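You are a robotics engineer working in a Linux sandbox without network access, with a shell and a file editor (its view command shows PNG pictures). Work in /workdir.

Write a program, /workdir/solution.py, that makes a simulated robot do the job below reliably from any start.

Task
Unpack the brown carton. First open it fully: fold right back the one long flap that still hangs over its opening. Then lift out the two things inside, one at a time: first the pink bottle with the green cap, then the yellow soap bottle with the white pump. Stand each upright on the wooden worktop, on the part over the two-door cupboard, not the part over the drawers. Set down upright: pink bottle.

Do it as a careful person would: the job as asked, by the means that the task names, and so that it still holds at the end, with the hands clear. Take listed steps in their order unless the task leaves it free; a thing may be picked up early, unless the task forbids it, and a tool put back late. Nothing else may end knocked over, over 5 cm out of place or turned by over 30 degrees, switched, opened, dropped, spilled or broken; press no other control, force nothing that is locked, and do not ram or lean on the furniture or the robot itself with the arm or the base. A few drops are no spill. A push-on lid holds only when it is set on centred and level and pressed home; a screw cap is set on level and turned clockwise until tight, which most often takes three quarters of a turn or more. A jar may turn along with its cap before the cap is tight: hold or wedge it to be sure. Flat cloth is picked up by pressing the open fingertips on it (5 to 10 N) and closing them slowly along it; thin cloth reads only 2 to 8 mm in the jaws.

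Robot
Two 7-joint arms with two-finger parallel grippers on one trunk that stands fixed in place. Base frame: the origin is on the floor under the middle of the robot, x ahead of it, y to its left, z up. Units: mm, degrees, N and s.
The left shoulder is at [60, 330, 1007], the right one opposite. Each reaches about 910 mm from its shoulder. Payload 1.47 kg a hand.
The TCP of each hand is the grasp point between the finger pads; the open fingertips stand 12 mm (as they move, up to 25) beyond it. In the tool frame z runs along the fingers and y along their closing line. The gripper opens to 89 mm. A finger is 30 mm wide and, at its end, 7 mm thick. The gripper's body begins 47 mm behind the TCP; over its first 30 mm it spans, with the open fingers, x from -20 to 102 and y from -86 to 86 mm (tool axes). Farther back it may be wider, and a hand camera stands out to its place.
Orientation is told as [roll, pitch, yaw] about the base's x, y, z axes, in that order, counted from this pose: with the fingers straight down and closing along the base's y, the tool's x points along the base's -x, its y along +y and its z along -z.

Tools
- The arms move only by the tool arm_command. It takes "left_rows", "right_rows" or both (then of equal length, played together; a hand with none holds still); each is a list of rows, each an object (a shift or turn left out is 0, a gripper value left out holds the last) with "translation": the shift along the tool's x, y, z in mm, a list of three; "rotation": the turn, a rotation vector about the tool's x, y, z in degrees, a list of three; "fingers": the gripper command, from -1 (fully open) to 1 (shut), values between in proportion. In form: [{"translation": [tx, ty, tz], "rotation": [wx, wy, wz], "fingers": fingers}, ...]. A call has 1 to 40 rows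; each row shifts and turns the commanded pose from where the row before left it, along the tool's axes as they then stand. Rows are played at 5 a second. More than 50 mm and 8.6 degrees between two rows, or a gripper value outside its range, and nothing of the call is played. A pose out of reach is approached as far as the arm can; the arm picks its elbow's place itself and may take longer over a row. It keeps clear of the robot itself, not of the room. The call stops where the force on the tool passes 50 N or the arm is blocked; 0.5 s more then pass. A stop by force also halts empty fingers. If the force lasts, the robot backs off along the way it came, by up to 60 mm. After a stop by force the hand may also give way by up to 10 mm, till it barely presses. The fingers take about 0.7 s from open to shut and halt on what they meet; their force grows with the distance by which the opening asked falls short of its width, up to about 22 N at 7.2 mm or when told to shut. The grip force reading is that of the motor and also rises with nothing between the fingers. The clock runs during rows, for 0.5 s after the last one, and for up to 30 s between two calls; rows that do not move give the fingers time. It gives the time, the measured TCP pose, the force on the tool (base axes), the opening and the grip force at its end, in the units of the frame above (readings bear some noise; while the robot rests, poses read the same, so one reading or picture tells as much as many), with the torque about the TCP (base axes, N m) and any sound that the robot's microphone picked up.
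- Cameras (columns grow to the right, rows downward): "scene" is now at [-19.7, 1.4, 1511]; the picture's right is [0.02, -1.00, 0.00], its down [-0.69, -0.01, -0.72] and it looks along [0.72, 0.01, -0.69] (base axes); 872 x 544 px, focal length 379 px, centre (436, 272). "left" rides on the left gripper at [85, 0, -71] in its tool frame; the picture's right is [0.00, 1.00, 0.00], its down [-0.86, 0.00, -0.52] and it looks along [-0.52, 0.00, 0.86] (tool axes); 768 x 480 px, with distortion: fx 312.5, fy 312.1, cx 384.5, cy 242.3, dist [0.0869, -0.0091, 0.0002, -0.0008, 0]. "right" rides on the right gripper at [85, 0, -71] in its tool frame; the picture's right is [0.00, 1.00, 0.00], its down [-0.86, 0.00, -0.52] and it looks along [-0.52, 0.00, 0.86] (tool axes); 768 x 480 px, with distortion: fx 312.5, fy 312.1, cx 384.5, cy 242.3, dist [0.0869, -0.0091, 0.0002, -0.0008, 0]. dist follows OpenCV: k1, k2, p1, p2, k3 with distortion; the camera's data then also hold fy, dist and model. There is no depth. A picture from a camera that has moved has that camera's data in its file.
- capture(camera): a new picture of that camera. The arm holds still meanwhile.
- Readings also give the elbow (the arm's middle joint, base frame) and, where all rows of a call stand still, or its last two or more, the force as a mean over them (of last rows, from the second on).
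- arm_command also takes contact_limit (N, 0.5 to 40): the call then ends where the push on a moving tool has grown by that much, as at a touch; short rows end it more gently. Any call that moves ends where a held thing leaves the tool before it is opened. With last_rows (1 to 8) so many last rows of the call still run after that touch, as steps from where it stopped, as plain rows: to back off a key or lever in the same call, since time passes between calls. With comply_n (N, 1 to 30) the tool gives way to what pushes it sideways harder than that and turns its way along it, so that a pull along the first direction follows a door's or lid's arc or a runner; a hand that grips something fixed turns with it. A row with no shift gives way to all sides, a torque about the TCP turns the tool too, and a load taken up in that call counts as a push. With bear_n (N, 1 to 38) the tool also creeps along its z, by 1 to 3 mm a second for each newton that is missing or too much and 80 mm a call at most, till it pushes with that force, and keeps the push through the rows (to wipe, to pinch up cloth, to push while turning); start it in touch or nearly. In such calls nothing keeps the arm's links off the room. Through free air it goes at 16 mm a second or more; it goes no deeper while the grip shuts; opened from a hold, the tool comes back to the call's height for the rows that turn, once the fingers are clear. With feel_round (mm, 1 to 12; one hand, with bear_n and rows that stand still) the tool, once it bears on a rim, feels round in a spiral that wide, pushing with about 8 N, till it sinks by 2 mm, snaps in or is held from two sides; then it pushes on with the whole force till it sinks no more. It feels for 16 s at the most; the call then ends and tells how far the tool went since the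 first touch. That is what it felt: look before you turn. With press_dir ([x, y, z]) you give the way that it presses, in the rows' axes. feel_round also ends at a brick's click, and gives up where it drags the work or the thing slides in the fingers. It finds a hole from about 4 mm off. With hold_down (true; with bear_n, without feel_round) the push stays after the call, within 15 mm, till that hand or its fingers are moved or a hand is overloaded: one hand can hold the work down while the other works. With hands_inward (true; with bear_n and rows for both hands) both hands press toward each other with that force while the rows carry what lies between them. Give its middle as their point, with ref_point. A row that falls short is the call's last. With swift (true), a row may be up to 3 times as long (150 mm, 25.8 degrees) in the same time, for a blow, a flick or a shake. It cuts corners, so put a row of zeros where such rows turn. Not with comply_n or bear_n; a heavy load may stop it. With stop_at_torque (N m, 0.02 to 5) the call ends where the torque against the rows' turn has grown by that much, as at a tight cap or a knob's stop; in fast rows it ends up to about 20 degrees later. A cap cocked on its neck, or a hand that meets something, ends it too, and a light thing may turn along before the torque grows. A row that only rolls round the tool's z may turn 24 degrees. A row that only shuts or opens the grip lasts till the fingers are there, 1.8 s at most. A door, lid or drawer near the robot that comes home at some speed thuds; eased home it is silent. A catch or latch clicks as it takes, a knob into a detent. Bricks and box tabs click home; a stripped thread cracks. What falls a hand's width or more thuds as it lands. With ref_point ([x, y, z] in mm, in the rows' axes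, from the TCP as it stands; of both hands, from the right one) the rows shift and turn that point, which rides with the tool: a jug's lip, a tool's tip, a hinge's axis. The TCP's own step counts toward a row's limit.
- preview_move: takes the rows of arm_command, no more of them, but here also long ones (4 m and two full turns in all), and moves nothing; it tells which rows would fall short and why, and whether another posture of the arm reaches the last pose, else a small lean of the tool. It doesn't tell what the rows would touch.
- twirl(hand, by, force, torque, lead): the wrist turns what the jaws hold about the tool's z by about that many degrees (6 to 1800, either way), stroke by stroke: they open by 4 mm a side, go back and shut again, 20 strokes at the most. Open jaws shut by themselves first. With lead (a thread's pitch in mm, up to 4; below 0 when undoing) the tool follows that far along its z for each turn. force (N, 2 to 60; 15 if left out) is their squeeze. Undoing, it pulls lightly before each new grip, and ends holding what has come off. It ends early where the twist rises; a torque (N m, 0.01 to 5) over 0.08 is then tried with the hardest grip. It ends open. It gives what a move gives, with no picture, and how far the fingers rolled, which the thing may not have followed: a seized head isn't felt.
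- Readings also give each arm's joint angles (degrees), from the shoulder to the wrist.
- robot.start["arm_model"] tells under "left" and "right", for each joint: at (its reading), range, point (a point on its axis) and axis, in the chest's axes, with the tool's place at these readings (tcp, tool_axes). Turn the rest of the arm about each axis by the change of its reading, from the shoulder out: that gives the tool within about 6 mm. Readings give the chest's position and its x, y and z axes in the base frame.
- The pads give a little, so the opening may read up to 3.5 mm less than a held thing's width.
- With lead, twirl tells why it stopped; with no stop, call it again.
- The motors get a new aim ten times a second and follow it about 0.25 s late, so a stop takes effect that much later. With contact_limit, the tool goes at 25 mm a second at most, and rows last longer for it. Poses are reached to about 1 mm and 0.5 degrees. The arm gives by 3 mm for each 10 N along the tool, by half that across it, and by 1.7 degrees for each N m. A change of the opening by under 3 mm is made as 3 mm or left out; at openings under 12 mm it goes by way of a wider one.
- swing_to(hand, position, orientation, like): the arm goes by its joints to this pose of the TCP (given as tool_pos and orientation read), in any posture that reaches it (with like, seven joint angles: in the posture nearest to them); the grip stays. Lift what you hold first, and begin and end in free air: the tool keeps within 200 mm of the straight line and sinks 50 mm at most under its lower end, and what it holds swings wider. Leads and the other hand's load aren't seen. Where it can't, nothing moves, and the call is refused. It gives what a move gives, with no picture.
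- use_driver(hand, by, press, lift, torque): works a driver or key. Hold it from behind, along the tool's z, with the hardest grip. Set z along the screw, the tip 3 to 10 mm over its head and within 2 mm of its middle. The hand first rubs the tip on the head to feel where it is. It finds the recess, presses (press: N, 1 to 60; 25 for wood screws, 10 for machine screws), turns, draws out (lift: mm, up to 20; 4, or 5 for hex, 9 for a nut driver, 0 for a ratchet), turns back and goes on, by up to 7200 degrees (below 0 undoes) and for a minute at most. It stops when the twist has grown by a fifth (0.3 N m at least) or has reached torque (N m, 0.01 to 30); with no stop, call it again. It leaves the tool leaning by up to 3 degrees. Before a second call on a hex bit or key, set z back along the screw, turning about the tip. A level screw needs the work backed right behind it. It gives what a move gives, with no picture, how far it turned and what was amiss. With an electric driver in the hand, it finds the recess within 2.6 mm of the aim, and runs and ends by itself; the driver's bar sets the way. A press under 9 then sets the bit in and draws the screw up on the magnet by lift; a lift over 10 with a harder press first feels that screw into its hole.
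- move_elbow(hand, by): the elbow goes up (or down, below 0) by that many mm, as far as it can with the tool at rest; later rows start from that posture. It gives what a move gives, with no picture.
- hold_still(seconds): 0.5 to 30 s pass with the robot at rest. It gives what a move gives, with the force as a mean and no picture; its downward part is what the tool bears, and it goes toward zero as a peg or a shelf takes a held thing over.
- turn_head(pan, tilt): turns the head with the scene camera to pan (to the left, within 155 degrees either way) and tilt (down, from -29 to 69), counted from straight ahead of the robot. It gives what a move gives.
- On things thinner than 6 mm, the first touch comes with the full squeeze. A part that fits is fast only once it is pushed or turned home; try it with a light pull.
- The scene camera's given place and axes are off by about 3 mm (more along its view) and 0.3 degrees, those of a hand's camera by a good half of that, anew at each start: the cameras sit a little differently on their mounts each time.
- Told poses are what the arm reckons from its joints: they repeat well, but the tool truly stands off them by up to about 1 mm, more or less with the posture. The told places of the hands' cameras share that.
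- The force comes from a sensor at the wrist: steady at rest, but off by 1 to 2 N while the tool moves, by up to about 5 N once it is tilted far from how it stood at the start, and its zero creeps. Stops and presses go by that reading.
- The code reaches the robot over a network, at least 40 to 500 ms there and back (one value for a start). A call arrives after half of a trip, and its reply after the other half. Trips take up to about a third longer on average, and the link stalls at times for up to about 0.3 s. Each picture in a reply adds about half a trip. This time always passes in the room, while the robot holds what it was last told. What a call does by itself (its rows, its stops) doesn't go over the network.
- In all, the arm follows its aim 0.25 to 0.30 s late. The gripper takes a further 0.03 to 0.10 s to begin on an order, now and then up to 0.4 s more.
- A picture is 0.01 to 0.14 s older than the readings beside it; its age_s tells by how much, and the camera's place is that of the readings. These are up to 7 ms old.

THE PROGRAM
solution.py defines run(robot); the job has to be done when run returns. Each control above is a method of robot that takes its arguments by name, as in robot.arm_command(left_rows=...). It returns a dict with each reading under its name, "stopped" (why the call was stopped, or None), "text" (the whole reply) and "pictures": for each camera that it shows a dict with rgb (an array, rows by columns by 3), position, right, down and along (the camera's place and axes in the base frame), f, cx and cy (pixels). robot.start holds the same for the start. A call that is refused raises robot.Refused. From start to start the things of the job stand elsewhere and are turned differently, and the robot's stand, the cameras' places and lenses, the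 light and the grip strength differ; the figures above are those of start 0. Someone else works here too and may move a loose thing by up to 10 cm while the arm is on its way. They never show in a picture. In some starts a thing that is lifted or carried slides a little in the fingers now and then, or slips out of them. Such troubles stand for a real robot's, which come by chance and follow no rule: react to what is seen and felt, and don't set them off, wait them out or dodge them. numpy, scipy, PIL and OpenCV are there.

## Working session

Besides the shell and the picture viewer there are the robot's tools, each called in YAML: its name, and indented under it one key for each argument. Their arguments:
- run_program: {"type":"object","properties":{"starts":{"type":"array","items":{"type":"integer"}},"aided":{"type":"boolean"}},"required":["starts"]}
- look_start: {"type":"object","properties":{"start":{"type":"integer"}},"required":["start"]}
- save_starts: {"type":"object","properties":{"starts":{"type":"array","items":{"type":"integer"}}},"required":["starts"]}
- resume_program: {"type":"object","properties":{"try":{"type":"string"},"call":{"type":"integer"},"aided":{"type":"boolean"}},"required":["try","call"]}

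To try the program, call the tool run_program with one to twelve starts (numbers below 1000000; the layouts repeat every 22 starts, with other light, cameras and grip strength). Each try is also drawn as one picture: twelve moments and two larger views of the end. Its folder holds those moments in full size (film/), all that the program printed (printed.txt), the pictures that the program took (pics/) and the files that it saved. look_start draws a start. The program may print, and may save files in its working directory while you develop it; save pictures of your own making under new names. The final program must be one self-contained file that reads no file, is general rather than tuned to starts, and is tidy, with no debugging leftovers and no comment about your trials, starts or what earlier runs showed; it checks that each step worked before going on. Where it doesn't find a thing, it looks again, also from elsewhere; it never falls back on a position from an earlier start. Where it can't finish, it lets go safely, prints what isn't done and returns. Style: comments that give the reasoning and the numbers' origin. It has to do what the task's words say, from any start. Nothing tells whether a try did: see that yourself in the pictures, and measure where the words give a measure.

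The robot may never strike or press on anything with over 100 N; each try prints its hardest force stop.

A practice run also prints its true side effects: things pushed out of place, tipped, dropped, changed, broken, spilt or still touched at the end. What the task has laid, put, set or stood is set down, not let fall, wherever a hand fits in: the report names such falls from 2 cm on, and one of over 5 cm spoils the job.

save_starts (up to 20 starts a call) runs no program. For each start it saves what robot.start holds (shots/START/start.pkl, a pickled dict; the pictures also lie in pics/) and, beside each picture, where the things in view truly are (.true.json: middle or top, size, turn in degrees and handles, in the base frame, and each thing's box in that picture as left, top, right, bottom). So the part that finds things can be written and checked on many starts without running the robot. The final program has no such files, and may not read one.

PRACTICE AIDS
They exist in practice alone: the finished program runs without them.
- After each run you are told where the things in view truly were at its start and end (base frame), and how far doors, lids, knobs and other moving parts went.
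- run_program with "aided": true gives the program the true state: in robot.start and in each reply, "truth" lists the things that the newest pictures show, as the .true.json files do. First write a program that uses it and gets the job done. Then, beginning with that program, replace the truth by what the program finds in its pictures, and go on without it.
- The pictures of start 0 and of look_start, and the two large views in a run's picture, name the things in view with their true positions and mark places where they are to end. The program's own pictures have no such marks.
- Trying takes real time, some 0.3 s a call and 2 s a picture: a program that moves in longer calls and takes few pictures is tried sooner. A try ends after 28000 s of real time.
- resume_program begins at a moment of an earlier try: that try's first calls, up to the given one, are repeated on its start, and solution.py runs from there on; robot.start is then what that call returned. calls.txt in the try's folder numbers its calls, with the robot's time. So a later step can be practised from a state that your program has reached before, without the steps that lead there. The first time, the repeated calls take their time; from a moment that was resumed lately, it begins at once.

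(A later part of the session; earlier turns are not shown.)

View /workdir/viz/ends038.png

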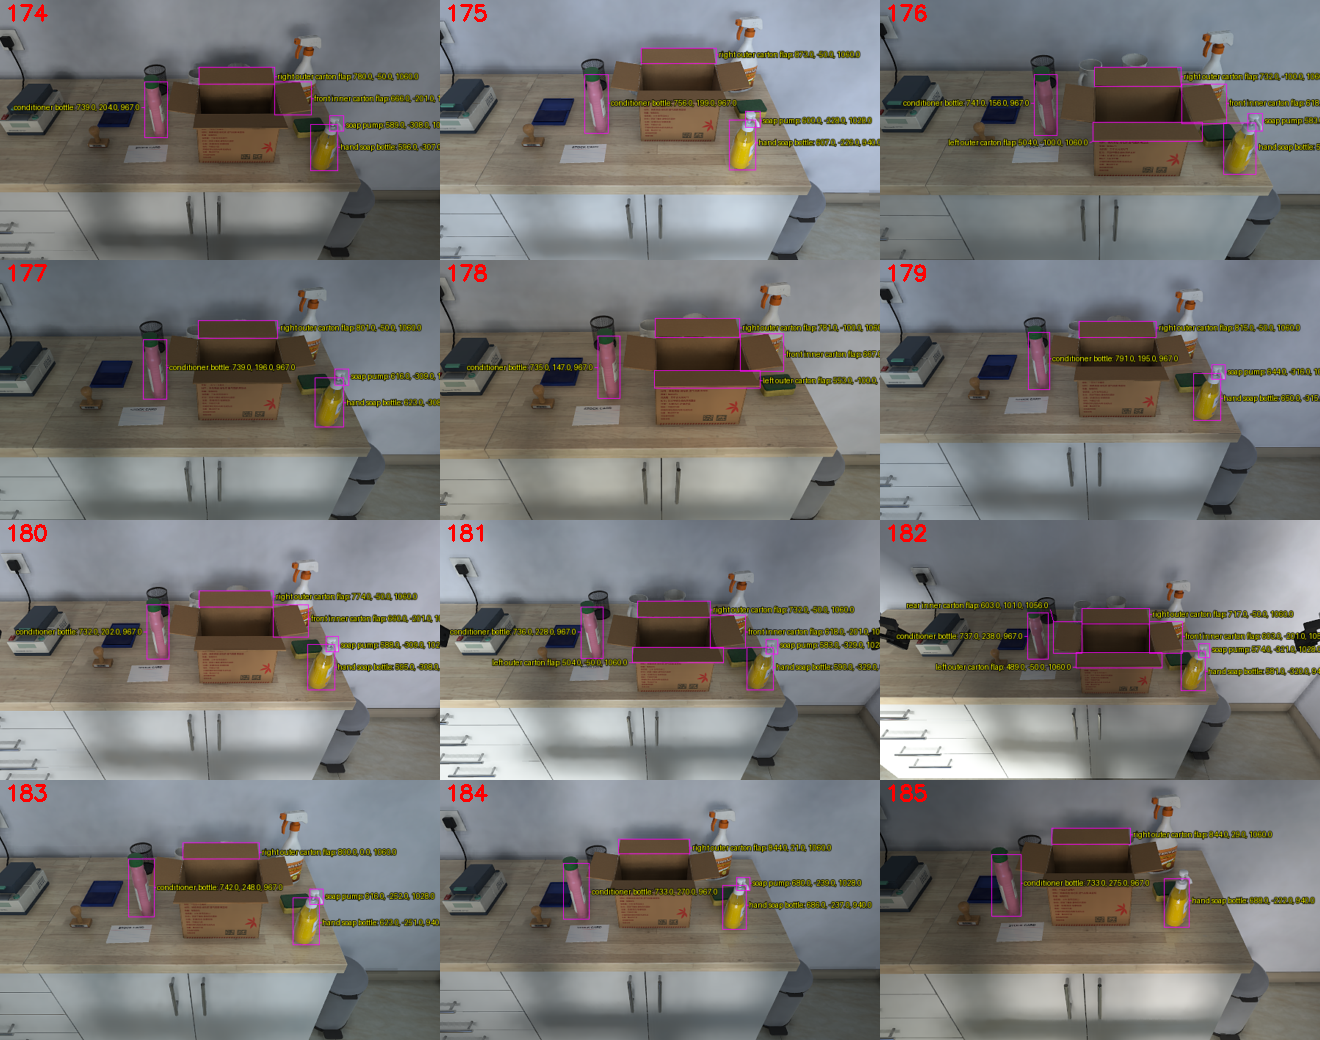

